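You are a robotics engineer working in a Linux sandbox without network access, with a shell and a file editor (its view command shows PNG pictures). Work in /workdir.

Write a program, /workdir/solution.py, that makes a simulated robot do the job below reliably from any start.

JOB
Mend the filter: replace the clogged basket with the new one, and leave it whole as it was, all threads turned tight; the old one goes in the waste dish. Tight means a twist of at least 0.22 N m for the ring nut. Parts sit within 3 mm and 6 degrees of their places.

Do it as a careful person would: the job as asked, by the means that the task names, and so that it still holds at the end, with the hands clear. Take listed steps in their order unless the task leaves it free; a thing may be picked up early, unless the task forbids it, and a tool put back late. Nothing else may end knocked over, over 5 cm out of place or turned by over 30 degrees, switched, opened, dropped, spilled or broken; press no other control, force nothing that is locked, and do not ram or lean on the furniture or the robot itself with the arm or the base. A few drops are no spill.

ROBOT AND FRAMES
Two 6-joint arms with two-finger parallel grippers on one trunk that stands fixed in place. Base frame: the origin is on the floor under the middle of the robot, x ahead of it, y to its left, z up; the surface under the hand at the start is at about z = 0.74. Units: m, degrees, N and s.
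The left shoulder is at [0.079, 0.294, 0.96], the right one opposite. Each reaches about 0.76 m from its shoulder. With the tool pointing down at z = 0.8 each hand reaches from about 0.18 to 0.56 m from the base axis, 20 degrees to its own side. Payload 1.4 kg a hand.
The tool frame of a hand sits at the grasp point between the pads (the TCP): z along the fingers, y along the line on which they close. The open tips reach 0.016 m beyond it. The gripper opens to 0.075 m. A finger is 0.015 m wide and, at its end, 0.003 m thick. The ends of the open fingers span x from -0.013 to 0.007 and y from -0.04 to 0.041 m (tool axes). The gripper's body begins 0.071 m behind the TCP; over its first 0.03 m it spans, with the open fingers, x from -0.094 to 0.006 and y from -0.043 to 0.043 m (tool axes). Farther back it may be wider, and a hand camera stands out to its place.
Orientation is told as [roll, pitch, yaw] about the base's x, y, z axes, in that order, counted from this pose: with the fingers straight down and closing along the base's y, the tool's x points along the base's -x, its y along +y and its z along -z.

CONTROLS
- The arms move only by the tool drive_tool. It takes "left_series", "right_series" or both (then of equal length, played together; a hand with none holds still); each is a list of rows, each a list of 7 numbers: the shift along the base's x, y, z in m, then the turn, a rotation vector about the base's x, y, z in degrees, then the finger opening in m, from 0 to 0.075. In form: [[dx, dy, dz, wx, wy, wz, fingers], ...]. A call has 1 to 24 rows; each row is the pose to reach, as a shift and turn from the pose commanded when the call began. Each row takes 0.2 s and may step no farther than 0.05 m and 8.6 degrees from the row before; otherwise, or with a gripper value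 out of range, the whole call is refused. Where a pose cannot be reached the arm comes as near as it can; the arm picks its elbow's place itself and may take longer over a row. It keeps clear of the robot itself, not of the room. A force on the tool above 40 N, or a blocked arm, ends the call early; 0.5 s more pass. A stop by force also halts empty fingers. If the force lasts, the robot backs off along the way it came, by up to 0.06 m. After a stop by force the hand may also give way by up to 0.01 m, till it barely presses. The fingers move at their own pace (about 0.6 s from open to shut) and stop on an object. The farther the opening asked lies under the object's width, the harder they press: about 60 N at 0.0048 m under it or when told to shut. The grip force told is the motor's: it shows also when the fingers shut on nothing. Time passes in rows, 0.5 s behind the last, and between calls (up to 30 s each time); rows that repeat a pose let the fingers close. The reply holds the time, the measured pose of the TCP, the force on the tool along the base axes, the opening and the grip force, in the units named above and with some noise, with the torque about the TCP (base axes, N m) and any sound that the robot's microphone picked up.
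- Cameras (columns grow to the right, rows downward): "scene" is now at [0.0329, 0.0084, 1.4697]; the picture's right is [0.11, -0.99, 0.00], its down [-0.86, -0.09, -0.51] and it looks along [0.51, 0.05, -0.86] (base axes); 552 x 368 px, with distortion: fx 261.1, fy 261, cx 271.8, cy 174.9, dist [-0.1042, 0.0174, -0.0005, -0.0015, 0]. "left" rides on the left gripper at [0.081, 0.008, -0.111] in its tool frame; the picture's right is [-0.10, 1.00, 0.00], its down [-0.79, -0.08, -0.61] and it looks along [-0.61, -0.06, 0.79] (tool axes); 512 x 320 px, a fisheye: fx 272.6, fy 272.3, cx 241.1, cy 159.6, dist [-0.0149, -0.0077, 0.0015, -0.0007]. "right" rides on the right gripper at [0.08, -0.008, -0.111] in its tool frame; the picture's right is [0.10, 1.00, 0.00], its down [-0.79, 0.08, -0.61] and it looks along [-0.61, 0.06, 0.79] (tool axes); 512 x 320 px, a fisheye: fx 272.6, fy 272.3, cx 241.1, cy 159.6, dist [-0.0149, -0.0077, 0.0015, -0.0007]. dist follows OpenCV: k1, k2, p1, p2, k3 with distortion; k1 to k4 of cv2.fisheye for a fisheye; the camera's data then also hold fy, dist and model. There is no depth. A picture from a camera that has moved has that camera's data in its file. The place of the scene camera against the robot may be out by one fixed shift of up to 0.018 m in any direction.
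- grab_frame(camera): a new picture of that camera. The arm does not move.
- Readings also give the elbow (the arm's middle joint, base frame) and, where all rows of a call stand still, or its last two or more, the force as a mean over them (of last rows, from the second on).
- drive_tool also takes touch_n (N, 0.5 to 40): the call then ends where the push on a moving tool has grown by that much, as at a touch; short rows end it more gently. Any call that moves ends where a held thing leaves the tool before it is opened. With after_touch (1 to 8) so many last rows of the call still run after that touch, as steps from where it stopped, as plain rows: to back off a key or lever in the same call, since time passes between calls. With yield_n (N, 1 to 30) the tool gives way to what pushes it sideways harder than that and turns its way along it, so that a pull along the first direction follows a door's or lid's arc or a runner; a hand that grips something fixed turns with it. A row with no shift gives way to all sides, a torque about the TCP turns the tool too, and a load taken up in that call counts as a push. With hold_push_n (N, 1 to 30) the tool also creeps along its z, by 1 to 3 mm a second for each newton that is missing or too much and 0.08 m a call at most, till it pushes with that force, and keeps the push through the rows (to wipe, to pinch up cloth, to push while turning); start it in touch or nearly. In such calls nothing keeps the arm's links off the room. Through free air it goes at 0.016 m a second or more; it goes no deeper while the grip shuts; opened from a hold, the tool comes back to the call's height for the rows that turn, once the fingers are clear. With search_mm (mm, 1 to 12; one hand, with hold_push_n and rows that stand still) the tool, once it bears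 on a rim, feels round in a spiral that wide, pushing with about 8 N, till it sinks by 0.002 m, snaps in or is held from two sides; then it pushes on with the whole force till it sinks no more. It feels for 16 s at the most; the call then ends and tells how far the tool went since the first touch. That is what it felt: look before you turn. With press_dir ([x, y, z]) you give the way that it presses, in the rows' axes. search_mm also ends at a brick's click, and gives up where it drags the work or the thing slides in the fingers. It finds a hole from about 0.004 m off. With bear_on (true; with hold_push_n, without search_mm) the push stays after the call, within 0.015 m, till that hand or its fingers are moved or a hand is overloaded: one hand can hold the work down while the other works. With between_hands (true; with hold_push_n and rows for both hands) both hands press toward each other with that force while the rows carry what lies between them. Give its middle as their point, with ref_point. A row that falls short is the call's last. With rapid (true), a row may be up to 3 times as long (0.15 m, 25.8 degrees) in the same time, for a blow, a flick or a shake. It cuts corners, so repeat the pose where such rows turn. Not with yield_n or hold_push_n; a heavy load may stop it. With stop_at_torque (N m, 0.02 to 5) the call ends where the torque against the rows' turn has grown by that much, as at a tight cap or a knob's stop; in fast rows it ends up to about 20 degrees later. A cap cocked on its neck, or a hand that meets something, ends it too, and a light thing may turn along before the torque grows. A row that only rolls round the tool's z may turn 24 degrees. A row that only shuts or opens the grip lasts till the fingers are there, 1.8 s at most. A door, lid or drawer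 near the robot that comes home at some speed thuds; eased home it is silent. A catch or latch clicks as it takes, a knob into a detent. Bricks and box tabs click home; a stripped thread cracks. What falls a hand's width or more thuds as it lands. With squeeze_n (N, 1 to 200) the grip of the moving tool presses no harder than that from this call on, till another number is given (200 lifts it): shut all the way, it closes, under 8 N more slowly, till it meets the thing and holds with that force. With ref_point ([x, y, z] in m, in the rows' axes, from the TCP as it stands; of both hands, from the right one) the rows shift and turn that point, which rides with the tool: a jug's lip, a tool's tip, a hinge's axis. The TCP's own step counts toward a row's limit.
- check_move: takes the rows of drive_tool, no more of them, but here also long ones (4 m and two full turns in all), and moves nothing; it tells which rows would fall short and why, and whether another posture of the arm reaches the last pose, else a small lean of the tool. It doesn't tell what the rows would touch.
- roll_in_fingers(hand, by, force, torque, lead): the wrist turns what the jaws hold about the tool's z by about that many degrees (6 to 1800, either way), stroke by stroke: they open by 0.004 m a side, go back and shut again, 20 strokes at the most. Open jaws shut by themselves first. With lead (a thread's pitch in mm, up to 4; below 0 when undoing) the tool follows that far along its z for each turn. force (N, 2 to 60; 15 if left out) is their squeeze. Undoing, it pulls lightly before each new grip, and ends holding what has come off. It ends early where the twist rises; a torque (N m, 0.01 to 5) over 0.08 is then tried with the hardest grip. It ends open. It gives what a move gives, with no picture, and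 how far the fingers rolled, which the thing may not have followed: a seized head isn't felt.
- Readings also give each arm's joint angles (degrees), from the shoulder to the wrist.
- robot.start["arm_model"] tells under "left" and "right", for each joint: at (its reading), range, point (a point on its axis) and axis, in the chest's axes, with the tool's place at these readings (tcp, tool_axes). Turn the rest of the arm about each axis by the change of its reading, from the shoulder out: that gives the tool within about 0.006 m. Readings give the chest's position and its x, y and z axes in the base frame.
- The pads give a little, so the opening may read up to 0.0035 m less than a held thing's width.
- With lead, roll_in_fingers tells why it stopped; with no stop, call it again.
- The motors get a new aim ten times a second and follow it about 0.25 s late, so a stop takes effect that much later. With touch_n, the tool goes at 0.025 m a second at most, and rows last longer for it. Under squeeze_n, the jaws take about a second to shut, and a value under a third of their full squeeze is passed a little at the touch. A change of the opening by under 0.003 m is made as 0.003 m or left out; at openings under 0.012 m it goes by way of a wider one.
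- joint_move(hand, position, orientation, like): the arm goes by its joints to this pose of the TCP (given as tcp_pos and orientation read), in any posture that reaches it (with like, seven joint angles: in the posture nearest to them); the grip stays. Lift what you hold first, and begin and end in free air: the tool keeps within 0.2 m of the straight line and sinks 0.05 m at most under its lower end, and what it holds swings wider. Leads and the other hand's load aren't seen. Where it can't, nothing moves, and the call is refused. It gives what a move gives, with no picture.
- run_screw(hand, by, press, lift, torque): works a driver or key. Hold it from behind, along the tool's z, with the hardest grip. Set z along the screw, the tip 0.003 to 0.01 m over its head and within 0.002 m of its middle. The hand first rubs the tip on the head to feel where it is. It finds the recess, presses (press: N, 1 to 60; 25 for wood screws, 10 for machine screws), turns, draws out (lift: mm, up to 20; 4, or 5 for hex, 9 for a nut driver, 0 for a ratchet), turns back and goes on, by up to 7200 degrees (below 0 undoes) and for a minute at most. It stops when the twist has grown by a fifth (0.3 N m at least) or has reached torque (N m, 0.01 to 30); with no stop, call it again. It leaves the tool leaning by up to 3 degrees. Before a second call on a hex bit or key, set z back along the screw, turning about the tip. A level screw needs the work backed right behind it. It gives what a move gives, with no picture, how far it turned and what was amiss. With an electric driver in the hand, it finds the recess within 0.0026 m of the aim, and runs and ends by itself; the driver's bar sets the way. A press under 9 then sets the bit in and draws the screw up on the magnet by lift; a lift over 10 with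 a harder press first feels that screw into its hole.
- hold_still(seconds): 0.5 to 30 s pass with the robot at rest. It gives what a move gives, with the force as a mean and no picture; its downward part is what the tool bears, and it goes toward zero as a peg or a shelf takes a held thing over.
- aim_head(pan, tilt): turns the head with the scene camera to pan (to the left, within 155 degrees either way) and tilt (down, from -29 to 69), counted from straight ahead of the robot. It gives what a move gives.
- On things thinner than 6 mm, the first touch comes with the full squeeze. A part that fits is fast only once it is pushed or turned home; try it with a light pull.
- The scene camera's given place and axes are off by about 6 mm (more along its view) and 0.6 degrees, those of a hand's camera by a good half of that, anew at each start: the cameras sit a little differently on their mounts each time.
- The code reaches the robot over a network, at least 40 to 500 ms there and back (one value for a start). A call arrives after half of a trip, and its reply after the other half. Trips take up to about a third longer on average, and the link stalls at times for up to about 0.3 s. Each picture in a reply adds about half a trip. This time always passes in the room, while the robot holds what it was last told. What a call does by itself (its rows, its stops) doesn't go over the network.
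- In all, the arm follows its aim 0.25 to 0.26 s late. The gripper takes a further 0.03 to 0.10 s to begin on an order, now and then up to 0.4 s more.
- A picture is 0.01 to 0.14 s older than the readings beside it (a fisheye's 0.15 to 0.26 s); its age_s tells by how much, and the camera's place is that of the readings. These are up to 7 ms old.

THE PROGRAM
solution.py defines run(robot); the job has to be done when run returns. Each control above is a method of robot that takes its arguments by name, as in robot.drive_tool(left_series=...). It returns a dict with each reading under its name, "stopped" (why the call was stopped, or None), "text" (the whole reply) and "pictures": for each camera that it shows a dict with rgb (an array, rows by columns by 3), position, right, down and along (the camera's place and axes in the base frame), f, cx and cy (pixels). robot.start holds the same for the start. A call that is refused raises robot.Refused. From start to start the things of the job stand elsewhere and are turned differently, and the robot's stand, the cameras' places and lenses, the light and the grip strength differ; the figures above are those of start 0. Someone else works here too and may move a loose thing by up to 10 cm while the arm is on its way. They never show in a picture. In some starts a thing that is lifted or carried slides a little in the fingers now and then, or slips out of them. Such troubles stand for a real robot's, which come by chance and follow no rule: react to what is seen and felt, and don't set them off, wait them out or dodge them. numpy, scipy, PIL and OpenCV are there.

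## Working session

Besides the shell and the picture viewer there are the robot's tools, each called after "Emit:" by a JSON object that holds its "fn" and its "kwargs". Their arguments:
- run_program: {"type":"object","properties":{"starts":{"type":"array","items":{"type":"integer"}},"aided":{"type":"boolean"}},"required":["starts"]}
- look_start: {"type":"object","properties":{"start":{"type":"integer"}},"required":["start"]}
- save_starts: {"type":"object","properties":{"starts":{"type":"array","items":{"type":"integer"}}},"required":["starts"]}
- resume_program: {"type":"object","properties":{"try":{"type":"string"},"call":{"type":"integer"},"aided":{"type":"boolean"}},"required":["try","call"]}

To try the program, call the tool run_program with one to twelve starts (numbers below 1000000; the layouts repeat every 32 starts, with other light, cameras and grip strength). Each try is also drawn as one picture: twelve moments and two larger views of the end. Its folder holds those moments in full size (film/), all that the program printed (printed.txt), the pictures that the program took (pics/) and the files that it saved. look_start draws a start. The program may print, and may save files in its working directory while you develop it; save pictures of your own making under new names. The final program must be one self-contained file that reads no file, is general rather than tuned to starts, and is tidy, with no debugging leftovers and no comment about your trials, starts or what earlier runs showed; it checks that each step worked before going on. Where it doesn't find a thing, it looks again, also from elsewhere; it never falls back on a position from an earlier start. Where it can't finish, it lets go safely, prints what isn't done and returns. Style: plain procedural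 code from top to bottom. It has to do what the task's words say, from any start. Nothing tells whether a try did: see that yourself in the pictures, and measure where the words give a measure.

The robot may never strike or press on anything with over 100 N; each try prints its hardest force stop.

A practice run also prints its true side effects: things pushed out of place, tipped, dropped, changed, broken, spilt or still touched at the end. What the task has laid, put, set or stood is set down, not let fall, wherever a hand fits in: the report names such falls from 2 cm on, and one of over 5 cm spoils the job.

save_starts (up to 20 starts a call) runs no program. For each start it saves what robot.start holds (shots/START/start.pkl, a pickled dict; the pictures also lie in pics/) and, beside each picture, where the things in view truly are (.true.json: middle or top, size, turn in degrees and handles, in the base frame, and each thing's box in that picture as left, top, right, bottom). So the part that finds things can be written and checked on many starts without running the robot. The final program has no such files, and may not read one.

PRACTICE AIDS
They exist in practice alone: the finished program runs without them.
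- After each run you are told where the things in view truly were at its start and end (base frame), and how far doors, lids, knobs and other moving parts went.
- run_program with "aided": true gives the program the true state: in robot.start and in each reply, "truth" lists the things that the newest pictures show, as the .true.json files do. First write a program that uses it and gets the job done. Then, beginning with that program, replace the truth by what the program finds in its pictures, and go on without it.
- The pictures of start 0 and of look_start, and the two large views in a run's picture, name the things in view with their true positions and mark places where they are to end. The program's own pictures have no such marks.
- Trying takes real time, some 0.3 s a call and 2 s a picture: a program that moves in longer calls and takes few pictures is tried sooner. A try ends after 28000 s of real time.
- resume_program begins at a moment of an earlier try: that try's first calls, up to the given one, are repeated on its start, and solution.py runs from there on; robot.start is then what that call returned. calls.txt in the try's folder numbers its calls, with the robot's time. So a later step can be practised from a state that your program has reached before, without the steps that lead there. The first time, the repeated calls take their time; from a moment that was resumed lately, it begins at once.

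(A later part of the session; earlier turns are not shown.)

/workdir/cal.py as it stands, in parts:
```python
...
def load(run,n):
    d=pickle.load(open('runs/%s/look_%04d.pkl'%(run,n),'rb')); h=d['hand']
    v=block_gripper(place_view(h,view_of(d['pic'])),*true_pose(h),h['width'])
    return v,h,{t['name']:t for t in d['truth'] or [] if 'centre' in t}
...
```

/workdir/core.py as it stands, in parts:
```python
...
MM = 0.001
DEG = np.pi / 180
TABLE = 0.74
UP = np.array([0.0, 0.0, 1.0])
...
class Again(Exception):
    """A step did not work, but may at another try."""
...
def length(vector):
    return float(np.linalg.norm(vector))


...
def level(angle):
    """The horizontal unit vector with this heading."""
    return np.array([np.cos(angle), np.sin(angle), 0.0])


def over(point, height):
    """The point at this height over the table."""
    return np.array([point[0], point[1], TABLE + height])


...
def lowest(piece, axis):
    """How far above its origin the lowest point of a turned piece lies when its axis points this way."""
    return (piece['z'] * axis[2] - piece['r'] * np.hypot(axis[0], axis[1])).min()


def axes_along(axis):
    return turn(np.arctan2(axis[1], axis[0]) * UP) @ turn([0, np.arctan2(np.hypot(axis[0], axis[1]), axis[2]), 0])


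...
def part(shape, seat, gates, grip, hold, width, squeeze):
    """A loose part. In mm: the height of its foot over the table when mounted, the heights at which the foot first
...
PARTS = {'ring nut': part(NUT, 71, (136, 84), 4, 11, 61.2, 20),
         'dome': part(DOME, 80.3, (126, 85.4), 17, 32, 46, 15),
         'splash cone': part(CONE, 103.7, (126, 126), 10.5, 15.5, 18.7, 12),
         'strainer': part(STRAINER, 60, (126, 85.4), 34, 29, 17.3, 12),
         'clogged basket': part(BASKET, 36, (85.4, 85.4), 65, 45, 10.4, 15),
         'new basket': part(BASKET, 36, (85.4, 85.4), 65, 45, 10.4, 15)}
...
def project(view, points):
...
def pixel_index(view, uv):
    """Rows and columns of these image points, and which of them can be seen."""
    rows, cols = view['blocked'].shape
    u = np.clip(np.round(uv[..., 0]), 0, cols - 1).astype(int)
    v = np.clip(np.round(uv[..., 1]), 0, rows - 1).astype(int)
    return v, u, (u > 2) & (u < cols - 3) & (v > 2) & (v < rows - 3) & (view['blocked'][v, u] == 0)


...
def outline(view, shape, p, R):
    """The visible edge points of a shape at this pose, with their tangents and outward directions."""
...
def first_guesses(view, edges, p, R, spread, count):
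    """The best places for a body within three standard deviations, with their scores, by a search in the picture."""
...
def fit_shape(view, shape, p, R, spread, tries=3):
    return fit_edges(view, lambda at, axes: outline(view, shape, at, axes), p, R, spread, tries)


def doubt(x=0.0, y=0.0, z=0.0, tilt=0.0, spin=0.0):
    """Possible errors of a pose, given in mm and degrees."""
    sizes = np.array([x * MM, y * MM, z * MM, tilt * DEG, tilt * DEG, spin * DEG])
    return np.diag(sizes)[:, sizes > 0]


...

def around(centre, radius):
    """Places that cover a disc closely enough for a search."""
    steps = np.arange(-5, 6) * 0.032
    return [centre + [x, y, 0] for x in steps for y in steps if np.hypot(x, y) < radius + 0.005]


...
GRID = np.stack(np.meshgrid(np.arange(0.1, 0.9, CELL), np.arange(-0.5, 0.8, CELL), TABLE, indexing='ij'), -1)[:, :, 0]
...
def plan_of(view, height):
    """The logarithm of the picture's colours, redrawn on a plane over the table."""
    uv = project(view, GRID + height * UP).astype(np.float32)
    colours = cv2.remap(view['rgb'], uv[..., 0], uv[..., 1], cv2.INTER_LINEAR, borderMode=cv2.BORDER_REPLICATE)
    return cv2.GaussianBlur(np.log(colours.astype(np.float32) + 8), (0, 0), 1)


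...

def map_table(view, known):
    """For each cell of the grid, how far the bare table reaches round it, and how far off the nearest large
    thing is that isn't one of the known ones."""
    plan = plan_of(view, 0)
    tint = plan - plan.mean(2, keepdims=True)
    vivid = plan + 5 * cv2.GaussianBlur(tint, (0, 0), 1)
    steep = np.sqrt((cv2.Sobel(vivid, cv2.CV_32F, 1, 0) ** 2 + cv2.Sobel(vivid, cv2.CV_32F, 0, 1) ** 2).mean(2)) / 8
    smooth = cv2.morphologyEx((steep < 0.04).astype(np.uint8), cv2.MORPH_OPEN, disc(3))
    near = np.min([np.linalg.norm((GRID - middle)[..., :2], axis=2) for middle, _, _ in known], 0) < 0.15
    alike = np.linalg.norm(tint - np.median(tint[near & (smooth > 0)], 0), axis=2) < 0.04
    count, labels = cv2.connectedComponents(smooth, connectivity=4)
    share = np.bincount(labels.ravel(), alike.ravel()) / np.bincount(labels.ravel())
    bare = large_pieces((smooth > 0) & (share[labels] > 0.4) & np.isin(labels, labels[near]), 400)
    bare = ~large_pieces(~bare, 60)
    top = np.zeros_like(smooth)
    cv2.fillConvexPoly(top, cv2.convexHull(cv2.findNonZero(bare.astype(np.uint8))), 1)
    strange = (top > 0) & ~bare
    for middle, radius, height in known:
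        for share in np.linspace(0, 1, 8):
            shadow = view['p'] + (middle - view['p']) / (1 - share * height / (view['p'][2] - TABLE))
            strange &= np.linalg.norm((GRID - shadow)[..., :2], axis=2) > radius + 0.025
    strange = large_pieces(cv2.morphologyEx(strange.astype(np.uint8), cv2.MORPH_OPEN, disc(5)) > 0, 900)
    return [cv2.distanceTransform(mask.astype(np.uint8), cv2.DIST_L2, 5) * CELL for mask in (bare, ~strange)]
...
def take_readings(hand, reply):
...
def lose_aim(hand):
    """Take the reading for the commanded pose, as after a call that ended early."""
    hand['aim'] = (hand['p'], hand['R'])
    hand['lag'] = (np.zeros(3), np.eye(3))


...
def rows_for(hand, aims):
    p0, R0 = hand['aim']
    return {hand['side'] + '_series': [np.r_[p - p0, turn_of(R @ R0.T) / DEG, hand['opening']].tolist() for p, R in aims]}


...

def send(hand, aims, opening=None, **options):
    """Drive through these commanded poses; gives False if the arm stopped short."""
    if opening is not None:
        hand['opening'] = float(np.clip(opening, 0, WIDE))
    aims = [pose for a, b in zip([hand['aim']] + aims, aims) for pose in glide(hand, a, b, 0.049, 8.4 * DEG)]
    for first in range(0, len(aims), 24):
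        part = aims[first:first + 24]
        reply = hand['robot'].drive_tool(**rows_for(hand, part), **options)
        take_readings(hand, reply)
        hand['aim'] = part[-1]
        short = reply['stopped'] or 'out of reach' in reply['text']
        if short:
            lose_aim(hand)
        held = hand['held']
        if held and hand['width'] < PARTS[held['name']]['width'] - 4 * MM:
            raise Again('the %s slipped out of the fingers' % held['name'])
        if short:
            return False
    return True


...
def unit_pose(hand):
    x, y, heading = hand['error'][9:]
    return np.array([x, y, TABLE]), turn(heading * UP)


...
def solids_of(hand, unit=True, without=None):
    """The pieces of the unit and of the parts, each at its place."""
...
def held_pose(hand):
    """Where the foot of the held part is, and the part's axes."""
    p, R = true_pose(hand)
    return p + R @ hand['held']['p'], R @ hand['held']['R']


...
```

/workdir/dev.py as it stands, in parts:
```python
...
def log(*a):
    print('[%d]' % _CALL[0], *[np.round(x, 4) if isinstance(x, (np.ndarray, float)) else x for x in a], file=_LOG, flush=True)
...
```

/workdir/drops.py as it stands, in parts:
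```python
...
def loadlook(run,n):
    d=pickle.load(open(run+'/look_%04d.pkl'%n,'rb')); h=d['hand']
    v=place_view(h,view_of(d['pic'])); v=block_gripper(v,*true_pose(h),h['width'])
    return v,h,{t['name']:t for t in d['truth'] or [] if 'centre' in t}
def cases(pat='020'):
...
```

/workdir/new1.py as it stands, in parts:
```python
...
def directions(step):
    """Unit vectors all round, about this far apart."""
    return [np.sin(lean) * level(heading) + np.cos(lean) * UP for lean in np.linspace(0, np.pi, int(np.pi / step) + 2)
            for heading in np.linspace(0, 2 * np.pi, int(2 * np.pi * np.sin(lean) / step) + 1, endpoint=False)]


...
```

```bash
cd /workdir && cat src/50_job.py dev.py
```

```text
# ---------------------------------------------------------------- the ring nut

SWEEP = 40 * DEG    # a stroke runs from this far on one side of the arm's own direction to as far on the other


def swing(hand, height, start, end, step, opening, **options):
    """Set the fingers, then turn the hand about the unit's axis."""
    middle = over(unit_pose(hand)[0], height)
    angles = heading_to(hand, middle) + np.linspace(start, end, int(np.ceil(abs(end - start) / step - 1e-6)) + 1)[1:]
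    aims = [aim_for(hand, posed(middle, angle)) for angle in angles]
    send(hand, [hand['aim']] * int(opening != hand['opening']) + aims, opening, **options)


def stand_at_nut(hand, side):
    """Stand the open fingers round the nut for a stroke from this side, and note how high the nut is."""
    mounted, grip_height = hand['bench']['mounted'], PARTS['ring nut']['grip']
    heading = heading_to(hand, unit_pose(hand)[0]) + side
    if length(tip_of(hand) - over(unit_pose(hand)[0], mounted['ring nut'] + grip_height)) > 0.012:
        reach_round(hand, 0.105, heading)
        view = reach_round(hand, mounted['ring nut'] + grip_height + 0.002, heading)
    else:
        view = sight_all(hand, 1.0)
    mounted['ring nut'] = mounted_height(hand, view, 'ring nut', 1.5) or mounted['ring nut']
    log('NUT', mounted['ring nut'] * 1e3, 'unit', hand['error'][9:11] * 1e3, hand['error'][11] / DEG); tr(hand['robot'], 'ring nut', 'unit')
    settle(hand, posed(over(unit_pose(hand)[0], mounted['ring nut'] + grip_height), heading), 1 * MM, 2 * MM)
    return tip_of(hand)[2] - TABLE


def nut_comes_off(hand):
    """Try the gripped nut with a light pull; if it comes, the hand holds it from then on."""
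    mounted = hand['bench']['mounted']
    before = mounted['ring nut']
    nudge(hand, 0.006 * UP + sag(hand) * UP)
    nudge(hand, 0.006 * UP)
    mounted['ring nut'] = tip_of(hand)[2] - TABLE - PARTS['ring nut']['grip']
    height = mounted_height(hand, sight_all(hand), 'ring nut', 3)
    log('PULL', before * 1e3, mounted['ring nut'] * 1e3, height and height * 1e3); tr(hand['robot'], 'ring nut', 'unit')
    mounted['ring nut'] = before
    if height and height > PARTS['ring nut']['seat'] + 2.5 * MM:
        grip(hand, 'ring nut', over(unit_pose(hand)[0], height), TILT)
        return True
    nudge(hand, -0.009 * UP)
    return False


def unscrew(hand):
    """Undo the nut stroke by stroke and lift it off."""
    nut = PARTS['ring nut']
    near_end = 0
    for stroke in range(24):
        height = stand_at_nut(hand, -SWEEP)
        near_end += hand['bench']['mounted']['ring nut'] > nut['seat'] - 1.4 * MM
        swing(hand, height + 0.5 * MM, -SWEEP, SWEEP, 5 * DEG, 0, squeeze_n=nut['squeeze'])
        state(hand, 'turn')
        if (near_end > 2 or stroke > 14) and nut_comes_off(hand):
            draw_out(hand)
            return
        swing(hand, height, SWEEP, -SWEEP, 8 * DEG, WIDE)
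    raise Failed('the ring nut does not come off')


def tighten(hand):
    """Screw the nut down, the last part in short steps till it resists with about twice the twist asked for."""
    mounted, squeeze = hand['bench']['mounted'], PARTS['ring nut']['squeeze']
    twists = []
    height = tip_of(hand)[2] - TABLE
    swing(hand, height, 0, SWEEP, 8 * DEG, WIDE)
    for _ in range(26):
        height = stand_at_nut(hand, SWEEP)
        steps = 8 if mounted['ring nut'] < NUT_DOWN + 0.9 * MM else 1
        angles = np.linspace(SWEEP, -SWEEP, steps + 1)
        for start, end in zip(angles, angles[1:]):
            swing(hand, height - 4 * MM, start, end, 5 * DEG, 0, squeeze_n=squeeze)
            state(hand, 'turn')
            twists.append(hand['torque'][2])
            if steps > 1 and twists[-1] > np.median(twists) + 0.38:
                set_jaws(hand, WIDE)
                return
        swing(hand, height, -SWEEP, SWEEP, 8 * DEG, WIDE)
    raise Failed('the ring nut does not get tight')


# ---------------------------------------------------------------- the job

def recover(hand):
    """Find whatever is not known to be in its place, and get it into a state from which the job can go on."""
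    bench = hand['bench']
    if slipped_out(hand):
        bench['missing'][hand['held']['name']] = held_pose(hand)[0]
        look(hand); tr(hand['robot'], hand['held']['name'])
        release(hand)
    elif not hand['held'] and hand['opening'] == 0:
        set_jaws(hand, min(hand['width'] + 0.015, WIDE))
    elif hand['held'] and hand['held']['askew']:
        stand_up(hand)
    if bench['astray']:
        find_unit(hand, 4)
        bench['astray'] = False
    for name in list(bench['missing']):
        for _ in range(5):
            if name in bench['missing']:
                track_down(hand, name)
        if name in bench['missing']:
            raise Failed('the %s does not stay upright' % name)


def persist(hand, step, *arguments):
    """Do a step, with further tries where it goes wrong."""
    for _ in range(7):
        try:
            recover(hand)
            log('==', step.__name__, [a for a in arguments if isinstance(a, str)])
            return step(hand, *arguments)
        except Again as trouble:
            reason = str(trouble)
            log('AGAIN', reason)
            print('Trying again: %s.' % reason)
    raise Failed(reason)


def pick(hand, name):
    """Get a part into the hand, wherever it is."""
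    if hand['held']:
        return
    if name not in hand['bench']['mounted']:
        fetch(hand, name)
    elif name == 'ring nut':
        unscrew(hand)
    else:
        take_off(hand, name)


def stand_aside(hand, other=None):
    spot = free_spot(hand, hand['held']['name'], other)
    carry_over(hand, spot)
    set_down(hand, spot)


def put_aside(hand, name):
    unit = unit_pose(hand)[0]
    if length((hand['bench']['places'].get(name, unit) - unit)[:2]) < 0.15:
        pick(hand, name)
        stand_aside(hand)


def put_back(hand, name):
    if abs(hand['bench']['mounted'].get(name, 0) - PARTS[name]['seat']) > 2.5 * MM:
        pick(hand, name)
        put_on(hand)


def dish_spot(hand):
    """Where in the dish this hand can stand the old basket, or None if it is too far."""
    dish = hand['bench']['dish']
    heading = heading_to(hand, dish)
    spots = [over(dish - back * level(heading), FLOOR) for back in (0, 0.01, 0.018)]
    tilt = hand['held']['tilt'] if hand['held'] else TILT
    return next((spot for spot in spots if reaches(hand, 'clogged basket', spot, heading, tilt)), None)


def throw_away(hand, other):
    """Stand the old basket in the dish, or where the other hand can take it there; gives whether it is in the dish."""
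    bench = hand['bench']
    if 'clogged basket' in bench['places'] and in_dish(bench, bench['places']['clogged basket']):
        return True
    pick(hand, 'clogged basket')
    dish = find_dish(hand) if dish_spot(hand) is not None or not other else None
    spot = dish_spot(hand)
    if spot is None and not other:
        raise Failed('the waste dish is out of reach')
    if spot is None:
        stand_aside(hand, other)
        return False
    view = dict(carry_over(hand, spot), solids=solids_of(hand))
    fit = fit_shape(view, DISH, dish['p'], dish['R'], doubt(4, 4, 3, 1, 2))
    if not fit or fit['match'] < 0.5:
        raise Again('the waste dish is not where it was')
    set_down(hand, spot)
    return True


def get_ready(hand):
    """Learn the hand's errors, and where the filter and the new basket are."""
    bench = hand['bench']
    survey(hand)
    expected = unit_pose(hand)[0]
    find_unit(hand, 12)
    shift = unit_pose(hand)[0] - expected
    if length(shift) < 0.04:
        bench.update(shift=shift, dish=bench['dish'] + shift, tray=bench['tray'] + shift)
    bench['missing']['new basket'] = bench['tray']


def change_baskets(left, right):
    try:
        done = persist(left, throw_away, right)
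    except Failed:
        if 'clogged basket' not in left['bench']['missing']:
            raise
        done = False
    if not done:
        park(left)
        right['error'][9:] = left['error'][9:]
        persist(right, find_unit, 2)
        persist(right, throw_away, None)
        park(right)
    persist(left, put_back, 'new basket')


def let_go(hand):
    """Stand whatever the hand holds on the table and take the hand away."""
    try:
        if hand['held'] and not slipped_out(hand):
            stand_up(hand)
    except (Failed, Again, hand['robot'].Refused):
        pass
    try:
        release(hand)
        park(hand)
    except (Failed, Again, hand['robot'].Refused):
        print('The %s hand could not be taken away.' % hand['side'])


def run(robot):
    robot = Spy(robot)
    mounted = {name: PARTS[name]['seat'] for name in COVERS + ['clogged basket']}
    bench = dict(mounted=dict(mounted, **{'ring nut': NUT_DOWN}), places={}, missing={}, astray=False)
    left, right = new_hand(robot, 'left', bench), new_hand(robot, 'right', bench)
    to_do = ['open the filter', 'change the baskets', 'put the filter together', 'tighten the ring nut']
    try:
        find_mount(left)
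        find_mount(right)
        park(right)
        persist(left, get_ready)
        for name in COVERS:
            persist(left, put_aside, name)
        to_do.pop(0)
        change_baskets(left, right)
        to_do.pop(0)
        for name in reversed(COVERS):
            persist(left, put_back, name)
        to_do.pop(0)
        persist(left, tighten)
        look(left); tr(robot, 'ring nut', 'unit')
        print('The filter is mended.')
    except (Failed, Again, robot.Refused) as trouble:
        log('FAILED', trouble)
        print('Stopped: %s. Still to do: %s.' % (trouble, ', '.join(to_do)))
    let_go(left)
    let_go(right)
# ---- development hooks
import pickle as _pk, time as _tm, re
_TXT = open('text.txt', 'w')
_LOG = open('log.txt', 'w')
_N = [0]
_CALL = [0]
def log(*a):
    print('[%d]' % _CALL[0], *[np.round(x, 4) if isinstance(x, (np.ndarray, float)) else x for x in a], file=_LOG, flush=True)
class Spy:
    def __init__(s, robot):
        s.r = robot; s.start = robot.start; s.Refused = robot.Refused; s.last = robot.start; s.truth = {}
        s.note(robot.start)
    def note(s, r):
        for t in r.get('truth', []):
            if 'centre' in t: s.truth[t['name']] = t
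    def __getattr__(s, name):
        def call(**k):
            r = getattr(s.r, name)(**k); _CALL[0] += 1; s.note(r)
            if name == 'grab_frame':
                s.pic = r; s.n = _CALL[0]
                if k['camera'] == 'scene': _pk.dump(dict(pic=r['pictures']['scene'], truth=r.get('truth')), open('scene.pkl', 'wb'))
            elif name == 'check_move':
                if 'every' not in r['text']: log('  check', r['text'][:110])
            else:
                s.last = r
                if r['stopped']: log('STOP', r['stopped'])
                print('[%d]' % _CALL[0], name, {a: b for a, b in k.items() if 'series' not in a}, [len(b) for a, b in k.items() if 'series' in a], '\n' + r['text'], file=_TXT, flush=True)
                for line in r['text'].split('\n'):
                    if not re.match(r'(time|(left|right)_[a-z_ ]*|(left|right) joints allow[^:]*|chest [a-z]*|head pan, tilt):', line): log('TEXT', line)
            return r
        return call
def state(hand, tag=''):
    p, R = true_pose(hand); e = Rotation.from_matrix(R @ TOOL_DOWN.T).as_euler('xyz', degrees=True)
    r = hand['robot'].last
    log(tag, 't', r['time'], 'tip', np.round(tip_of(hand) * 1e3, 1), np.round(e, 1), 'aim-read', np.round((hand['aim'][0] - hand['p']) * 1e3, 1), np.round(turn_of(hand['aim'][1] @ hand['R'].T) / DEG, 1), 'F', hand['force'], 'T', hand['torque'], 'w', hand['width'], r[hand['side'] + '_finger_force'])
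_look = look
def look(hand):
    v = _look(hand); rb = hand['robot']; v['n'] = rb.n
    _pk.dump(dict(pic=rb.pic['pictures'][hand['side']], truth=rb.pic.get('truth'), hand={k: x for k, x in hand.items() if k != 'robot'}), open('look_%04d.pkl' % rb.n, 'wb'))
    return v
_QUIET = [0]
_fit_shape = fit_shape
def fit_shape(view, shape, p, R, spread, *a, **k):
    f = _fit_shape(view, shape, p, R, spread, *a, **k)
    if _QUIET[0]: return f
    _pk.dump((view.get('n'), view['p'], view['R'], (np.packbits(view['blocked']), view['solids']), shape, p, R, spread, f), open('fits.pkl', 'ab'))
    if f: log('  fit', len(shape), 'match %.2f n %d |z| %.1f' % (f['match'], f['count'], length(f['z'])), 'd', np.round((f['p'] - p) * 1e3, 1), np.round(turn_of(f['R'] @ R.T) / DEG, 1))
    else: log('  fit None')
    return f
TN = {'dome': 'filter dome', 'strainer': 'coarse strainer', 'unit': 'suction filter unit', 'dish': 'waste dish'}
def tr(robot, *names):
    for n in names:
        t = robot.truth.get(TN.get(n, n))
        if t: log('   truth', n, np.array(t['centre']) * 1e3, t['yaw'], t['tilt'])
def stroke0(hand, centre, a0, a1, rise=0.0, **kw):
    n = int(abs(a1 - a0) / (5 * DEG)) + 1
    aims = [aim_for(hand, posed(centre + UP * rise * (i + 1) / n, a0 + (a1 - a0) * (i + 1) / n)) for i in range(n)]
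    return send(hand, aims, **kw)
def trace(hand, target):
    foot, axes = held_pose(hand); a = heading_to(hand, foot); M = turn(a * UP)
    log('    foot', np.round(((foot - target) @ M)[:2] * 1e3, 1), 'z %.1f' % ((foot[2] - TABLE) * 1e3), 'lag', np.round((hand['aim'][0] - hand['p']) @ M * 1e3, 1), 'lean', np.round((axes[:, 2] @ M)[:2] / DEG, 1), 'F', np.round(hand['force'] @ M, 1))
_search = search
def search(view, shape, places, *a):
    _QUIET[0] = 1; t0 = _tm.process_time(); f = _search(view, shape, places, *a); _QUIET[0] = 0
    _pk.dump((view.get('n'), view['p'], view['R'], (np.packbits(view['blocked']), view['solids']), shape, places[0] if places else None, np.eye(3), None, f), open('fits.pkl', 'ab'))
    log('  search', len(shape), len(places), '%.1fs' % (_tm.process_time() - t0), *(('match %.2f n %d' % (f['match'], f['count']), f['p'] * 1e3, heading_of(f['R']) / DEG) if f else ('None',)))
    return f
_search_poses = search_poses
def search_poses(views, part, spot, floors):
    _QUIET[0] = 1; t0 = _tm.process_time(); R = _search_poses(views, part, spot, floors); _QUIET[0] = 0
    d = lambda f: 'sc %.0f match %.2f tilt %.0f %s' % (f['score'], f['match'], np.arccos(np.clip(f['R'][2, 2], -1, 1)) / DEG, np.round((f['p'] + f['R'][:, 2] * part['height'] / 2) * 1e3))
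    alt = [f for f in R if length((f['R'] - R[0]['R'])[:, 2]) > 0.4 or length(f['p'] - R[0]['p']) > 0.02]
    log('  poses', np.round(spot[:2] * 1e3), len(floors), '%.1fs' % (_tm.process_time() - t0), R and d(R[0]), '| alt', alt and d(alt[0]))
    for v in views:
        if R: _pk.dump((v.get('n'), v['p'], v['R'], (np.packbits(v['blocked']), v['solids']), part['shape'], spot, np.eye(3), None, R[0]), open('fits.pkl', 'ab'))
    return R
_changes = changes
def changes(view, before, known):
    R = _changes(view, before, known)
    log('  changes', [(int(p[0] * 1e3), int(p[1] * 1e3), round(float(s), 2)) for p, s in R])
    return R
```

```bash
cd /workdir && cat t17.py new1.py drops.py t18.py exp15.py
```

```text
import sys,time,pickle
from drops import *
import core
exec(open('new1.py').read())
from showfits import overlay
C=pickle.load(open('tmp/cases.pkl','rb')); rng=np.random.default_rng(0); ims=[]
k0,kn=int(sys.argv[1]),int(sys.argv[2])
for ci,(run,name,ns,T) in enumerate(C):
    c=np.array(T['centre']); spot=c+np.r_[rng.normal(0,0.01,2),0]
    if ci%kn!=k0 or (len(sys.argv)>3 and name not in sys.argv[3:]): continue
    V=[]
    for n in ns:
        v,h,_=loadlook(run,n); v['solids']=solids_of(h,without=name)
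        pts=c+0.03*np.array([[1,0,0],[-1,0,0],[0,1,0],[0,-1,0],[0,0,0]])
        V.append((-pixel_index(v,project(v,pts))[2].sum()+length(v['p']-c),n,v))
    V.sort(key=lambda e:e[0]); views=[V[0][2],V[1][2]]
    t0=time.time(); R=search_poses(views,PARTS[name],spot,(0.003,0.028))
    def d(r):
        m=r['p']+PARTS[name]['height']/2*r['R'][:,2]
        return 'sc %.0f m %.2f tilt %3.0f d %s'%(r['score'],r['match'],np.arccos(r['R'][2,2])/DEG,np.round((m-c)*1e3))
    alt=[r for r in R if length(r['R'][:,2]-R[0]['R'][:,2])>0.4]
    print(run[-2:],'%-14s'%name,'T%3d'%T['tilt'],'%.0fs'%(time.time()-t0),d(R[0]) if R else None,'| alt',d(alt[0]) if alt else None,flush=True)
def axes_along(axis):
    """The axes of a part whose own axis points this way."""
    return turn(np.arctan2(axis[1], axis[0]) * UP) @ turn([0, np.arccos(np.clip(axis[2], -1, 1)), 0])


def directions(step):
    """Unit vectors all round, about this far apart."""
    return [np.sin(lean) * level(heading) + np.cos(lean) * UP for lean in np.linspace(0, np.pi, int(np.pi / step) + 2)
            for heading in np.linspace(0, 2 * np.pi, int(2 * np.pi * np.sin(lean) / step) + 1, endpoint=False)]


def lowest(piece, axis):
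    """How far above its origin the lowest point of a turned piece lies."""
    return (piece['z'] * axis[2] - piece['r'] * np.hypot(axis[0], axis[1])).min()


def search_poses(views, part, spot, floors):
    """The fit of a part that lies in any way near a spot, on one of these floors; None unless two views agree."""
    shape = raised(part['shape'], -part['height'] / 2)
    size = np.hypot(part['radius'], part['height'] / 2)
    guesses = []
    for axis in directions(0.009 / size):
        for floor in floors:
            p, R = over(spot, floor - lowest(shape[0], axis)), axes_along(axis)
            for score, z in first_guesses(views[0], lambda at, axes: outline(views[0], shape, at, axes), p, R, doubt(13, 13), 1):
                guesses.append((score, p + 13 * MM * np.r_[z, 0], R))
    results, tried = [], []
    for _, p, R in sorted(guesses, key=lambda guess: -guess[0]):
        if len(tried) == 16:
            break
        if any(length(p - at) < 0.012 and length(R[:, 2] - axis) < 0.3 for at, axis in tried):
            continue
        tried.append((p, R[:, 2]))
        fits = []
        for view, error in zip(views * 2, (4, 7, 3, 3)):
            fit = fit_shape(view, shape, p, R, doubt(error, error, error, 4, 4), 2)
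            if not fit:
                break
            p, R = fit['p'], fit['R']
            fits.append(fit)
        else:
            results.append(dict(p=p - part['height'] / 2 * R[:, 2], R=R, score=fits[2]['score'] + fits[3]['score'],
                                match=min(fits[2]['match'], fits[3]['match']), fits=fits))
    return sorted(results, key=lambda r: -r['score'])
import sys,re,glob,pickle
from core import *
from mont import mont
TN = {'dome': 'filter dome', 'strainer': 'coarse strainer'}
def loadlook(run,n):
    d=pickle.load(open(run+'/look_%04d.pkl'%n,'rb')); h=d['hand']
    v=place_view(h,view_of(d['pic'])); v=block_gripper(v,*true_pose(h),h['width'])
    return v,h,{t['name']:t for t in d['truth'] or [] if 'centre' in t}
def cases(pat='020'):
    out=[]
    for run in sorted(glob.glob('runs/%s_start*'%pat)):
        L=open(run+'/log.txt').read().split('\n')
        for name in PARTS:
            ns=[int(l[1:l.index(']')]) for l in L if l.endswith('VIEW '+name)]
            T=None
            for n in ns:
                T=loadlook(run,n)[2].get(TN.get(name,name)) or T
            if T and T['centre'][2]>0.7: out.append((run,name,ns,T))
    return out
if __name__=='__main__':
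    ims=[]
    C=cases(); pickle.dump(C,open('tmp/cases.pkl','wb'))
    for run,name,ns,T in C:
        best=None
        for n in ns:
            v,h,_=loadlook(run,n); uv=project(v,np.array(T['centre']))
            if pixel_index(v,uv)[2]:
                d=length(v['p']-T['centre'])
                if best is None or d<best[0]: best=(d,v,uv,n)
        if not best: print('unseen',run,name); continue
        d,v,uv,n=best
        im=cv2.getRectSubPix(v['rgb'],(100,100),tuple(map(float,uv)))[::-1,::-1,::-1]
        im=cv2.resize(im,None,fx=2,fy=2,interpolation=cv2.INTER_CUBIC)
        cv2.putText(im,'%s %d t%d d%d'%(run[-2:],n,T['tilt'],d*1e3),(3,14),0,0.45,(0,255,255),1); ims.append((name,im))
    ims.sort(key=lambda e:e[0])
    mont([i for _,i in ims],'tmp/a.png',8,1,rot=False)
import sys,pickle
from drops import *
ims=[]
for s in sys.argv[2:]:
    run='runs/020_start%s'%s
    a=view_of(pickle.load(open(run+'/scene_first.pkl','rb'))['pic']); b=view_of(pickle.load(open(run+'/scene_%s.pkl'%sys.argv[1],'rb'))['pic'])
    d=plan_of(b,0.02)-plan_of(a,0.02); print(s,np.median(d,(0,1)),length(a['p']-b['p']),length(turn_of(a['R']@b['R'].T))/DEG); d-=np.median(d,(0,1))
    tint=d-d.mean(2,keepdims=True)
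    m=np.linalg.norm(cv2.GaussianBlur(d+3*tint,(0,0),1),axis=2)
    im=cv2.applyColorMap(np.clip(m*255,0,255).astype(np.uint8),cv2.COLORMAP_JET)[::-1,::-1]
    pl=np.clip(np.exp(plan_of(b,0.02))-8,0,255).astype(np.uint8)[::-1,::-1,::-1]
    ims+= [cv2.resize(x,None,fx=1.25,fy=1.25) for x in (pl,im)]
mont(ims,'tmp/a.png',4,1,rot=False)
def drop_on_way(hand, name, spot, share):
    part = PARTS[name]
    aim = aim_for(hand, carrying(hand, over(spot, part['carry'])))
    aims = glide(hand, hand['aim'], aim, 0.035)
    k = max(1, int(share * len(aims)))
    rows = rows_for(hand, aims[:24])
    key = hand['side'] + '_series'
    for i, row in enumerate(rows[key]):
        if i >= k: row[6] = min(0.075, part['width'] + 0.01)
    rows[key] = rows[key][:k + 3]
    foot0 = held_pose(hand)[0]
    tipk = aims[k - 1][0]
    reply = hand['robot'].drive_tool(**rows)
    take_readings(hand, reply); lose_aim(hand)
    near = held_pose(hand)[0]
    hand['opening'] = hand['width']
    log('DROP', name, share, 'from', foot0 * 1e3, 'at', tipk * 1e3, 'end', near * 1e3)
    release(hand)
    for swing, back in ((0, 0.14), (35 * DEG, 0.1), (-35 * DEG, 0.1), (0, 0.22)):
        try:
            view_from(hand, near, swing, back)
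            log('VIEW', name); tr(hand['robot'], name, 'unit')
        except (Failed, Again) as e: log('noview', e)
    park(hand)
    r = hand['robot'].grab_frame(camera='scene')
    _pk.dump(dict(pic=r['pictures']['scene'], truth=r.get('truth'), near=near), open('scene_%s.pkl' % name.replace(' ', '_'), 'wb'))
    tr(hand['robot'], name)

def run(robot):
    robot = Spy(robot)
    mounted = {name: PARTS[name]['seat'] for name in COVERS + ['clogged basket']}
    bench = dict(mounted=dict(mounted, **{'ring nut': NUT_DOWN}), places={}, missing={}, astray=False)
    left, right = new_hand(robot, 'left', bench), new_hand(robot, 'right', bench)
    rng = np.random.default_rng(int(abs(left['p'][0] * 1e5 + left['p'][1] * 1e7)))
    try:
        find_mount(left)
        park(right)
        persist(left, get_ready)
        _pk.dump(_pk.load(open('scene.pkl', 'rb')), open('scene_first.pkl', 'wb'))
        for name in COVERS + ['clogged basket']:
            try:
                pick(left, name)
                drop_on_way(left, name, free_spot(left, name), rng.uniform(0.1, 0.8))
            except (Again, Failed) as e:
                log('AGAIN', e); release(left); bench['mounted'].pop(name, None); rise(left, 0.2); bench['astray'] = False
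    except (Failed, Again, robot.Refused) as trouble:
        log('FAILED', trouble)
```

```bash
cd /workdir && cat > tmp/ed.py <<'EOF'
def sub(path, a, b):
    s = open(path).read()
    assert s.count(a) == 1, (path, a, s.count(a))
    open(path, 'w').write(s.replace(a, b))
EOF
cat > tmp/e1.py <<'EOF'
from ed import sub
sub('src/25_table.py', 'def around(centre, radius):', '''def directions(step):
    """Unit vectors all round, about this far apart."""
    return [np.sin(lean) * level(heading) + np.cos(lean) * UP for lean in np.linspace(0, np.pi, int(np.pi / step) + 2)
            for heading in np.linspace(0, 2 * np.pi, int(2 * np.pi * np.sin(lean) / step) + 1, endpoint=False)]


def likely_poses(view, shape, spot, floors):
    """A dozen different poses in which a turned shape could rest near a spot, on one of these floors."""
    guesses, poses = [], []
    for axis in directions(0.01 / np.hypot(shape[0]['r'], shape[0]['z']).max()):
        for floor in floors:
            p, R = over(spot, floor - lowest(shape[0], axis)), axes_along(axis)
            found = first_guesses(view, lambda at, axes: outline(view, shape, at, axes), p, R, doubt(16, 16), 1)
            guesses += [(score + 10 * (axis[2] == 1), p + np.r_[16 * MM * z, 0], R) for score, z in found]
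    for _, p, R in sorted(guesses, key=lambda guess: -guess[0]):
        if len(poses) < 12 and all(length(p - at) > 0.012 or length((R - axes)[:, 2]) > 0.3 for at, axes in poses):
            poses.append((p, R))
    return poses


def search_poses(views, part, spot, floors):
    """Fits of a part that rests in any way near a spot, each borne out by at least two views, the best first."""
    shape = [dict(piece, z=piece['z'] - part['height'] / 2) for piece in part['shape']]
    results = []
    for first in range(2):
        for p, R in likely_poses(views[first], shape, spot, floors):
            for error in (6, 3):
                fits = []
                for view in views[first:] + views[:first]:
                    fit = fit_shape(view, shape, p, R, doubt(error, error, error, 4, 4), 2)
                    if fit and fit['count'] >= 20:
                        p, R = fit['p'], fit['R']
                        fits.append(fit)
            if len(fits) > 1:
                count, hits = sum(fit['count'] for fit in fits), sum(fit['count'] * fit['match'] for fit in fits)
                results.append(dict(p=p - part['height'] / 2 * R[:, 2], R=R, match=hits / count, score=hits - count / 2))
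    return sorted(results, key=lambda result: -result['score'])


def is_brown(views, fit):
    """Whether the stem of a basket is brown rather than white."""
    stem = fit['p'] + np.arange(0.035, 0.085, 0.005)[:, None] * fit['R'][:, 2]
    colours = [view['rgb'][v, u][seen] for view in views for v, u, seen in [pixel_index(view, project(view, stem))]]
    red, _, blue = np.vstack(colours + [[1, 1, 1]]).T + 1.0
    return np.median(red / blue) > 1.35


def around(centre, radius):''')
sub('src/25_table.py', 'def map_table(view, known):', '''def covered(view, things, plane, margin):
    """The cells of a plane over the table that upright things (foot, radius, height) hide from the camera."""
    hidden = np.zeros(GRID.shape[:2], bool)
    eye = view['p'][2] - TABLE
    for foot, radius, height in things:
        for z in np.linspace(0, height, 8):
            shadow = view['p'] + (foot - view['p']) * (eye - plane) / (eye - z)
            hidden |= np.linalg.norm((GRID - shadow)[..., :2], axis=2) < radius + margin
    return hidden


def changes(view, before, known):
    """The spots, with their strengths, at which a picture differs from an earlier plan, known things apart."""
    change = plan_of(view, 0.02) - before
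    change -= np.median(change, (0, 1))
    size = np.minimum(np.linalg.norm(4 * change - 3 * change.mean(2, keepdims=True), axis=2), 0.8)
    size = cv2.GaussianBlur(size * ~covered(view, known, 0.02, 0.01), (0, 0), 3)
    peaks = (size == maximum_filter(size, 15)) & (size > 0.17)
    return list(zip(GRID[peaks], size[peaks]))


def map_table(view, known):''')
sub('src/25_table.py', '''    strange = (top > 0) & ~bare
    for middle, radius, height in known:
        for share in np.linspace(0, 1, 8):
            shadow = view['p'] + (middle - view['p']) / (1 - share * height / (view['p'][2] - TABLE))
            strange &= np.linalg.norm((GRID - shadow)[..., :2], axis=2) > radius + 0.025
''', '''    strange = (top > 0) & ~bare & ~covered(view, known, 0, 0.025)
''')
sub('src/30_arm.py', 'def send(hand, aims', '''def slipped_out(hand):
    return hand['held'] and hand['width'] < PARTS[hand['held']['name']]['width'] - 4 * MM


def send(hand, aims''')
sub('src/30_arm.py', '''        held = hand['held']
        if held and hand['width'] < PARTS[held['name']]['width'] - 4 * MM:
            raise Again('the %s slipped out of the fingers' % held['name'])
''', '''        if slipped_out(hand):
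            raise Again('the %s slipped out of the fingers' % hand['held']['name'])
''')
EOF
PYTHONPATH=tmp python3 tmp/e1.py && ./mk && python3 -m pyflakes core.py 2>&1 | grep -vE "'(log|tr|trace|state|Spy)'" | head; nproc
cat > t19.py <<'EOF'
import sys,time,pickle
from drops import *
C=pickle.load(open('tmp/cases.pkl','rb')); rng=np.random.default_rng(0)
k0,kn=int(sys.argv[1]),int(sys.argv[2])
for ci,(run,name,ns,T) in enumerate(C):
    c=np.array(T['centre']); spot=c+np.r_[rng.normal(0,0.012,2),0]
    if ci%kn!=k0 or (len(sys.argv)>3 and name not in sys.argv[3:]): continue
    V=[]
    for n in ns:
        v,h,_=loadlook(run,n); v['solids']=solids_of(h,without=name)
        pts=c+0.03*np.array([[1,0,0],[-1,0,0],[0,1,0],[0,-1,0],[0,0,0]])
        V.append((-pixel_index(v,project(v,pts))[2].sum()+length(v['p']-c),n,v))
    V.sort(key=lambda e:e[0]); views=[e[2] for e in V[:3]]
    dist=length((spot-unit_pose(h)[0])[:2])
    t0=time.time(); R=search_poses(views,PARTS[name],spot,(0.003,0.028) if dist<0.12 else (0.003,))
    def d(r):
        m=r['p']+PARTS[name]['height']/2*r['R'][:,2]
        return 'sc %.0f m %.2f tilt %3.0f d %s'%(r['score'],r['match'],np.arccos(r['R'][2,2])/DEG,np.round((m-c)*1e3))
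    alt=[r for r in R if length(r['R'][:,2]-R[0]['R'][:,2])>0.4]
    print(run[-2:],'%-14s'%name,'T%3d'%T['tilt'],'%.0fs'%(time.time()-t0),d(R[0]) if R else None,'| alt',d(alt[0]) if alt else None, is_brown(views,R[0]) if R and 'basket' in name else '',flush=True)
EOF
export OMP_NUM_THREADS=1; (python3 t19.py 0 2 > tmp/o0.txt & python3 t19.py 1 2 > tmp/o1.txt; wait); cat tmp/o0.txt tmp/o1.txt | sort -k2,3
```

```text
python3.13: No module named pyflakes
2
14 clogged basket T 95 10s sc 136 m 0.90 tilt   0 d [-28. -11.  41.] | alt sc 59 m 0.77 tilt  95 d [ 3.  0. -4.] False
15 clogged basket T101 6s sc 64 m 0.82 tilt 100 d [  2.  -5. -10.] | alt sc 36 m 0.67 tilt  86 d [-16.   5.   2.] True
16 clogged basket T101 8s sc 82 m 0.91 tilt  99 d [ 5.  8. -9.] | alt sc 25 m 0.60 tilt  66 d [-10.   4.   5.] True
17 clogged basket T101 9s sc 104 m 0.90 tilt 100 d [ 1.  1. -4.] | alt sc 39 m 0.66 tilt 123 d [-13.  12.  14.] True
18 clogged basket T106 7s sc 73 m 0.83 tilt 101 d [  1.  -5. -13.] | alt sc 48 m 0.87 tilt   1 d [ 0. 81. 27.] True
19 clogged basket T119 9s sc 46 m 0.82 tilt 115 d [10.  7. -8.] | alt sc 29 m 0.64 tilt  58 d [20.  8. 34.] True
20 clogged basket T101 8s sc 105 m 0.91 tilt  98 d [ 7. -8. -5.] | alt sc 49 m 0.67 tilt  78 d [-4. -8.  9.] True
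21 clogged basket T101 8s sc 97 m 0.85 tilt 100 d [ 0. -2. -4.] | alt sc 33 m 0.61 tilt  77 d [-10.  -2.   8.] True
22 clogged basket T101 11s sc 100 m 0.87 tilt  99 d [-2.  6. -4.] | alt sc -0 m 0.50 tilt  34 d [51. 33. 10.] True
14 dome           T 94 7s sc 48 m 0.74 tilt  91 d [ 2.  2. -3.] | alt sc 12 m 0.56 tilt  26 d [ 1. 10.  6.] 
15 dome           T  0 4s sc 39 m 0.77 tilt  22 d [ 3. -3. -1.] | alt sc 27 m 0.69 tilt 101 d [-2. -5. -8.] 
16 dome           T 94 8s sc 70 m 0.75 tilt  93 d [ 2.  7. -5.] | alt sc 31 m 0.66 tilt  72 d [ -1.   5. -12.] 
17 dome           T  0 8s sc 37 m 0.69 tilt   9 d [ 3.  1. -1.] | alt sc -4 m 0.48 tilt 168 d [  2.   2. -14.] 
19 dome           T 94 4s sc 53 m 0.86 tilt  92 d [ 2.  8. -3.] | alt sc 7 m 0.53 tilt  76 d [ 6. 13. -3.] 
20 dome           T 12 6s sc 50 m 0.79 tilt  10 d [  5. -14.  -0.] | alt sc 19 m 0.58 tilt 160 d [  2. -14.  -5.] 
21 dome           T 94 6s sc 44 m 0.75 tilt  92 d [ 4. -2. -5.] | alt sc 23 m 0.63 tilt  65 d [ 3. -2. -4.] 
22 dome           T 94 5s sc 50 m 0.80 tilt  93 d [-1.  4. -6.] | alt sc 19 m 0.63 tilt 126 d [ 6. -8.  1.] 
14 ring nut       T  0 5s sc 108 m 0.98 tilt   1 d [ 4.  3. -4.] | alt sc 68 m 0.73 tilt 170 d [ 5.  2. -5.] 
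15 ring nut       T  0 4s sc 103 m 0.99 tilt   1 d [ 2. -3. -5.] | alt sc 63 m 0.73 tilt 172 d [ 5. -3. -8.] 
16 ring nut       T  5 6s sc 51 m 0.70 tilt 169 d [ 1.  8. -4.] | alt sc 45 m 0.66 tilt 126 d [ 5.  7. -7.] 
17 ring nut       T 20 6s sc 92 m 0.91 tilt  21 d [ 2.  2. -4.] | alt sc 67 m 0.69 tilt 157 d [ 0.  1. -1.] 
18 ring nut       T 13 5s sc 92 m 0.93 tilt  13 d [-1. -2. -8.] | alt sc 44 m 0.67 tilt 174 d [ -1.  -1. -10.] 
19 ring nut       T  0 4s sc 107 m 0.99 tilt   1 d [ 1.  7. -3.] | alt sc 69 m 0.73 tilt 169 d [ 1.  7. -4.] 
20 ring nut       T180 4s sc 65 m 0.75 tilt 176 d [  6. -14.  -4.] | alt sc 52 m 0.76 tilt   2 d [ 17. -18. -14.] 
21 ring nut       T  0 4s sc 113 m 0.98 tilt   1 d [ 4. -2. -4.] | alt sc 78 m 0.75 tilt 169 d [ 4. -2. -4.] 
22 ring nut       T  0 6s sc 88 m 0.97 tilt   1 d [-2.  5. -2.] | alt sc 62 m 0.70 tilt 163 d [-1.  7. -2.] 
14 splash cone    T  0 4s sc 49 m 0.90 tilt   0 d [-2.  1.  2.] | alt sc 29 m 0.72 tilt 165 d [  5.  -1. -23.] 
15 splash cone    T  0 3s sc 58 m 0.90 tilt   3 d [ 1. -2. -4.] | alt sc 35 m 0.75 tilt 173 d [  3.  -3. -20.] 
16 splash cone    T  0 4s sc 51 m 0.90 tilt   2 d [-0.  8. -3.] | alt sc 34 m 0.77 tilt 170 d [  1.   7. -18.] 
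17 splash cone    T  0 4s sc 51 m 0.88 tilt   2 d [-5.  1.  1.] | alt sc 26 m 0.71 tilt 159 d [  9.  -1. -26.] 
18 splash cone    T160 3s sc 32 m 0.75 tilt 137 d [-4. -6.  4.] | alt sc 28 m 0.72 tilt 170 d [-13. -11.  10.] 
19 splash cone    T110 3s sc 61 m 0.90 tilt 110 d [ 0.  4. -6.] | alt sc 28 m 0.70 tilt  42 d [ 1.  3. -4.] 
21 splash cone    T110 3s sc 63 m 0.92 tilt 109 d [  5.  -0. -10.] | alt sc 18 m 0.62 tilt 158 d [ -3.   8. -12.] 
22 splash cone    T  0 3s sc 63 m 0.91 tilt   2 d [-3.  5. -3.] | alt sc 40 m 0.78 tilt 177 d [ -4.   7. -20.] 
15 strainer       T  0 4s sc 47 m 0.74 tilt   3 d [ 4. -2. -8.] | alt sc -0 m 0.50 tilt  54 d [-6. -3. -3.] 
16 strainer       T  0 4s sc 32 m 0.73 tilt   1 d [ 2.  7. -3.] | alt sc 24 m 0.66 tilt  49 d [2. 5. 4.] 
17 strainer       T 66 6s sc 57 m 0.77 tilt  69 d [ 5. -1. -7.] | alt sc 25 m 0.63 tilt  28 d [  8.  23. -27.] 
19 strainer       T  0 6s sc 89 m 0.94 tilt   1 d [1. 5. 0.] | alt sc 21 m 0.61 tilt 106 d [ -6.  -3. -12.] 
20 strainer       T  0 4s sc 48 m 0.75 tilt   1 d [ 2. -9. -2.] | alt sc 32 m 0.67 tilt  32 d [ 9. -8.  2.] 
21 strainer       T 99 3s sc 68 m 0.87 tilt 100 d [-1. -2. -1.] | alt sc 31 m 0.67 tilt  70 d [-6.  1.  5.] 
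22 strainer       T  0 7s sc 82 m 0.90 tilt   1 d [-4.  5. -3.] | alt sc 3 m 0.52 tilt 140 d [-12.  12.  -7.] 
14 strainer       T101 4s sc 35 m 0.69 tilt  28 d [-32. -22.  15.] | alt sc 35 m 0.78 tilt 102 d [ 2. -2. -7.] 
18 strainer       T101 4s sc 50 m 0.80 tilt 105 d [-3. -5. -1.] | alt sc 33 m 0.68 tilt  55 d [-4. -8.  2.] 
```

```bash
cd /workdir && cat > exp16.py <<'EOF'
_send = send
_DROP = dict(rng=None, trips=0, plan=None)
def send(hand, aims, opening=None, **options):
    if _DROP['rng'] is None:
        rng = _DROP['rng'] = np.random.default_rng(int(abs(hand['robot'].start['left_tcp_pos'][0] * 1e5 + hand['robot'].start['left_tcp_pos'][1] * 1e7)) + SEED)
        _DROP['plan'] = [(str(n), int(rng.integers(2)) if 'basket' not in n else 0) for n in rng.choice(list(PARTS), NDROP, replace=False)]
        _DROP['seen'] = {}
        log('PLAN', _DROP['plan'])
    held = hand['held']
    if held and not held['askew'] and len(aims) >= 3 and length((aims[-1][0] - hand['aim'][0])[:2]) > 0.07:
        name = held['name']
        back = int('basket' not in name and 'new basket' in hand['bench']['mounted'])
        if (name, back) in _DROP['plan']:
            _DROP['plan'].remove((name, back))
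            k = max(1, int(_DROP['rng'].uniform(0.1, 0.9) * len(aims)))
            rows = rows_for(hand, aims[:24]); key = hand['side'] + '_series'
            for i, row in enumerate(rows[key]):
                if i >= k - 1: row[6] = min(0.075, PARTS[name]['width'] + 0.01)
            rows[key] = rows[key][:k + 2]
            take_readings(hand, hand['robot'].drive_tool(**rows)); lose_aim(hand)
            log('DROP', name, held_pose(hand)[0] * 1e3)
            return _send(hand, [hand['aim']] * 3, 0)
    return _send(hand, aims, opening, **options)
SEED, NDROP = 0, 2
EOF
./mk exp16.py
```

```text
(no output)
```

Emit:
{"fn": "run_program", "kwargs": {"starts": [50,51,52,53], "aided": true}}

```text
start 50: the program ran to its end; ended at 400 s after 274 calls; force stops 0; side effects: none; picture: runs/021_start50/film.png
truly, at the start (base frame, m): suction filter unit middle [0.483, 0.093, 0.783], turned -94.0 degrees; new basket middle [0.421, 0.354, 0.791], turned -130.0 degrees; coarse strainer middle [0.483, 0.093, 0.822], turned -94.0 degrees; splash cone middle [0.483, 0.093, 0.853], turned -94.0 degrees; filter dome middle [0.483, 0.093, 0.848], turned -94.0 degrees; ring nut middle [0.483, 0.093, 0.816], turned -94.0 degrees; waste dish top [0.435, -0.168, 0.746], turned -73.0 degrees; waste dish middle [0.435, -0.168, 0.753], turned -73.0 degrees; blue spares tray middle [0.431, 0.33, 0.745], turned -84.0 degrees
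truly, at the end (base frame, m): suction filter unit middle [0.483, 0.093, 0.783], turned -94.0 degrees; new basket middle [0.421, 0.354, 0.791], turned -130.0 degrees; coarse strainer middle [0.483, 0.093, 0.822], turned -94.0 degrees; splash cone middle [0.483, 0.093, 0.853], turned -93.0 degrees; seal ring middle [0.483, 0.093, 0.817], turned -94.0 degrees; filter dome middle [0.483, 0.093, 0.848], turned -92.0 degrees; ring nut middle [0.401, 0.48, 0.751], turned 109.0 degrees; waste dish top [0.435, -0.168, 0.746], turned -73.0 degrees; blue spares tray middle [0.431, 0.33, 0.745], turned -84.0 degrees; waste dish middle [0.435, -0.168, 0.753], turned -73.0 degrees
Trying again: the dome slipped out of the fingers.
Stopped: the left hand cannot get at the dome. Still to do: open the filter, change the baskets, put the filter together, tighten the ring nut.

start 51: the program ran to its end; ended at 724 s after 506 calls; force stops 0; side effects: none; picture: runs/021_start51/film.png
truly, at the start (base frame, m): suction filter unit middle [0.484, 0.172, 0.783], turned -96.0 degrees; new basket middle [0.395, 0.406, 0.791], turned -161.0 degrees; coarse strainer middle [0.484, 0.172, 0.822], turned -96.0 degrees; splash cone middle [0.484, 0.172, 0.853], turned -96.0 degrees; filter dome middle [0.484, 0.172, 0.848], turned -96.0 degrees; ring nut middle [0.484, 0.172, 0.816], turned -96.0 degrees; waste dish top [0.411, -0.074, 0.746], turned -60.0 degrees; waste dish middle [0.411, -0.074, 0.753], turned -60.0 degrees; blue spares tray middle [0.41, 0.39, 0.745], turned -67.0 degrees; suction filter leaflet middle [0.702, 0.062, 0.873], turned -102.0 degrees
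truly, at the end (base frame, m): suction filter unit middle [0.484, 0.171, 0.783], turned -96.0 degrees; new basket middle [0.483, 0.171, 0.821], turned 165.0 degrees; coarse strainer middle [0.483, 0.171, 0.822], turned -94.0 degrees; splash cone middle [0.484, 0.171, 0.853], turned -94.0 degrees; filter dome middle [0.483, 0.171, 0.848], turned -116.0 degrees; ring nut middle [0.484, 0.171, 0.816], turned -120.0 degrees; clogged basket middle [0.409, -0.075, 0.791], turned -127.0 degrees; waste dish top [0.411, -0.074, 0.746], turned -60.0 degrees; blue spares tray middle [0.41, 0.39, 0.745], turned -67.0 degrees
Trying again: the dome slipped out of the fingers.
Trying again: the strainer slipped out of the fingers.
The filter is mended.

start 52: the program ran to its end; ended at 996 s after 623 calls; force stops 0; side effects: none; picture: runs/021_start52/film.png
truly, at the start (base frame, m): suction filter unit middle [0.502, 0.11, 0.783], turned -32.0 degrees; new basket middle [0.521, 0.378, 0.791], turned -69.0 degrees; coarse strainer middle [0.502, 0.11, 0.822], turned -32.0 degrees; splash cone middle [0.502, 0.11, 0.853], turned -32.0 degrees; filter dome middle [0.502, 0.11, 0.848], turned -32.0 degrees; ring nut middle [0.502, 0.11, 0.816], turned -32.0 degrees; waste dish top [0.493, -0.107, 0.746], turned -75.0 degrees; waste dish middle [0.493, -0.107, 0.753], turned -75.0 degrees; blue spares tray middle [0.549, 0.393, 0.745], turned -82.0 degrees
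truly, at the end (base frame, m): suction filter unit middle [0.502, 0.11, 0.783], turned -32.0 degrees; new basket middle [0.502, 0.11, 0.821], turned -98.0 degrees; coarse strainer middle [0.502, 0.11, 0.822], turned -35.0 degrees; splash cone middle [0.503, 0.11, 0.853], turned -35.0 degrees; filter dome middle [0.502, 0.11, 0.848], turned 27.0 degrees; ring nut middle [0.502, 0.11, 0.816], turned -42.0 degrees; clogged basket middle [0.486, -0.101, 0.791], turned -52.0 degrees; waste dish top [0.493, -0.107, 0.746], turned -75.0 degrees; blue spares tray middle [0.549, 0.393, 0.745], turned -82.0 degrees
Trying again: the ring nut slipped out of the fingers.
Trying again: the dome slipped out of the fingers.
The filter is mended.

start 53: the program ran to its end; ended at 682 s after 266 calls; force stops 0; side effects: sf dome on the floor; picture: runs/021_start53/film.png
truly, at the start (base frame, m): suction filter unit middle [0.472, 0.138, 0.783], turned -92.0 degrees; new basket middle [0.564, 0.348, 0.791], turned -119.0 degrees; coarse strainer middle [0.472, 0.138, 0.822], turned -92.0 degrees; splash cone middle [0.472, 0.138, 0.853], turned -92.0 degrees; filter dome middle [0.472, 0.138, 0.848], turned -92.0 degrees; ring nut middle [0.472, 0.138, 0.816], turned -92.0 degrees; waste dish top [0.533, -0.127, 0.746], turned -92.0 degrees; blue spares tray middle [0.574, 0.314, 0.745], turned -91.0 degrees; waste dish middle [0.533, -0.127, 0.753], turned -92.0 degrees
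truly, at the end (base frame, m): suction filter unit middle [0.466, 0.137, 0.783], turned -95.0 degrees; new basket middle [0.564, 0.348, 0.791], turned -119.0 degrees; splash cone middle [0.465, 0.137, 0.853], turned -92.0 degrees; seal ring middle [0.467, 0.141, 0.838], turned -67.0 degrees; filter dome middle [-0.51, 1.512, 0.025], turned -148.0 degrees; ring nut middle [0.491, 0.458, 0.751], turned 97.0 degrees; waste dish top [0.533, -0.127, 0.746], turned -92.0 degrees; blue spares tray middle [0.574, 0.314, 0.745], turned -91.0 degrees
Trying again: the dome slipped out of the fingers.
Trying again: the dome slipped out of the fingers.
Trying again: the dome slipped out of the fingers.
Stopped: the left hand cannot get at the dome. Still to do: open the filter, change the baskets, put the filter together, tighten the ring nut.
```

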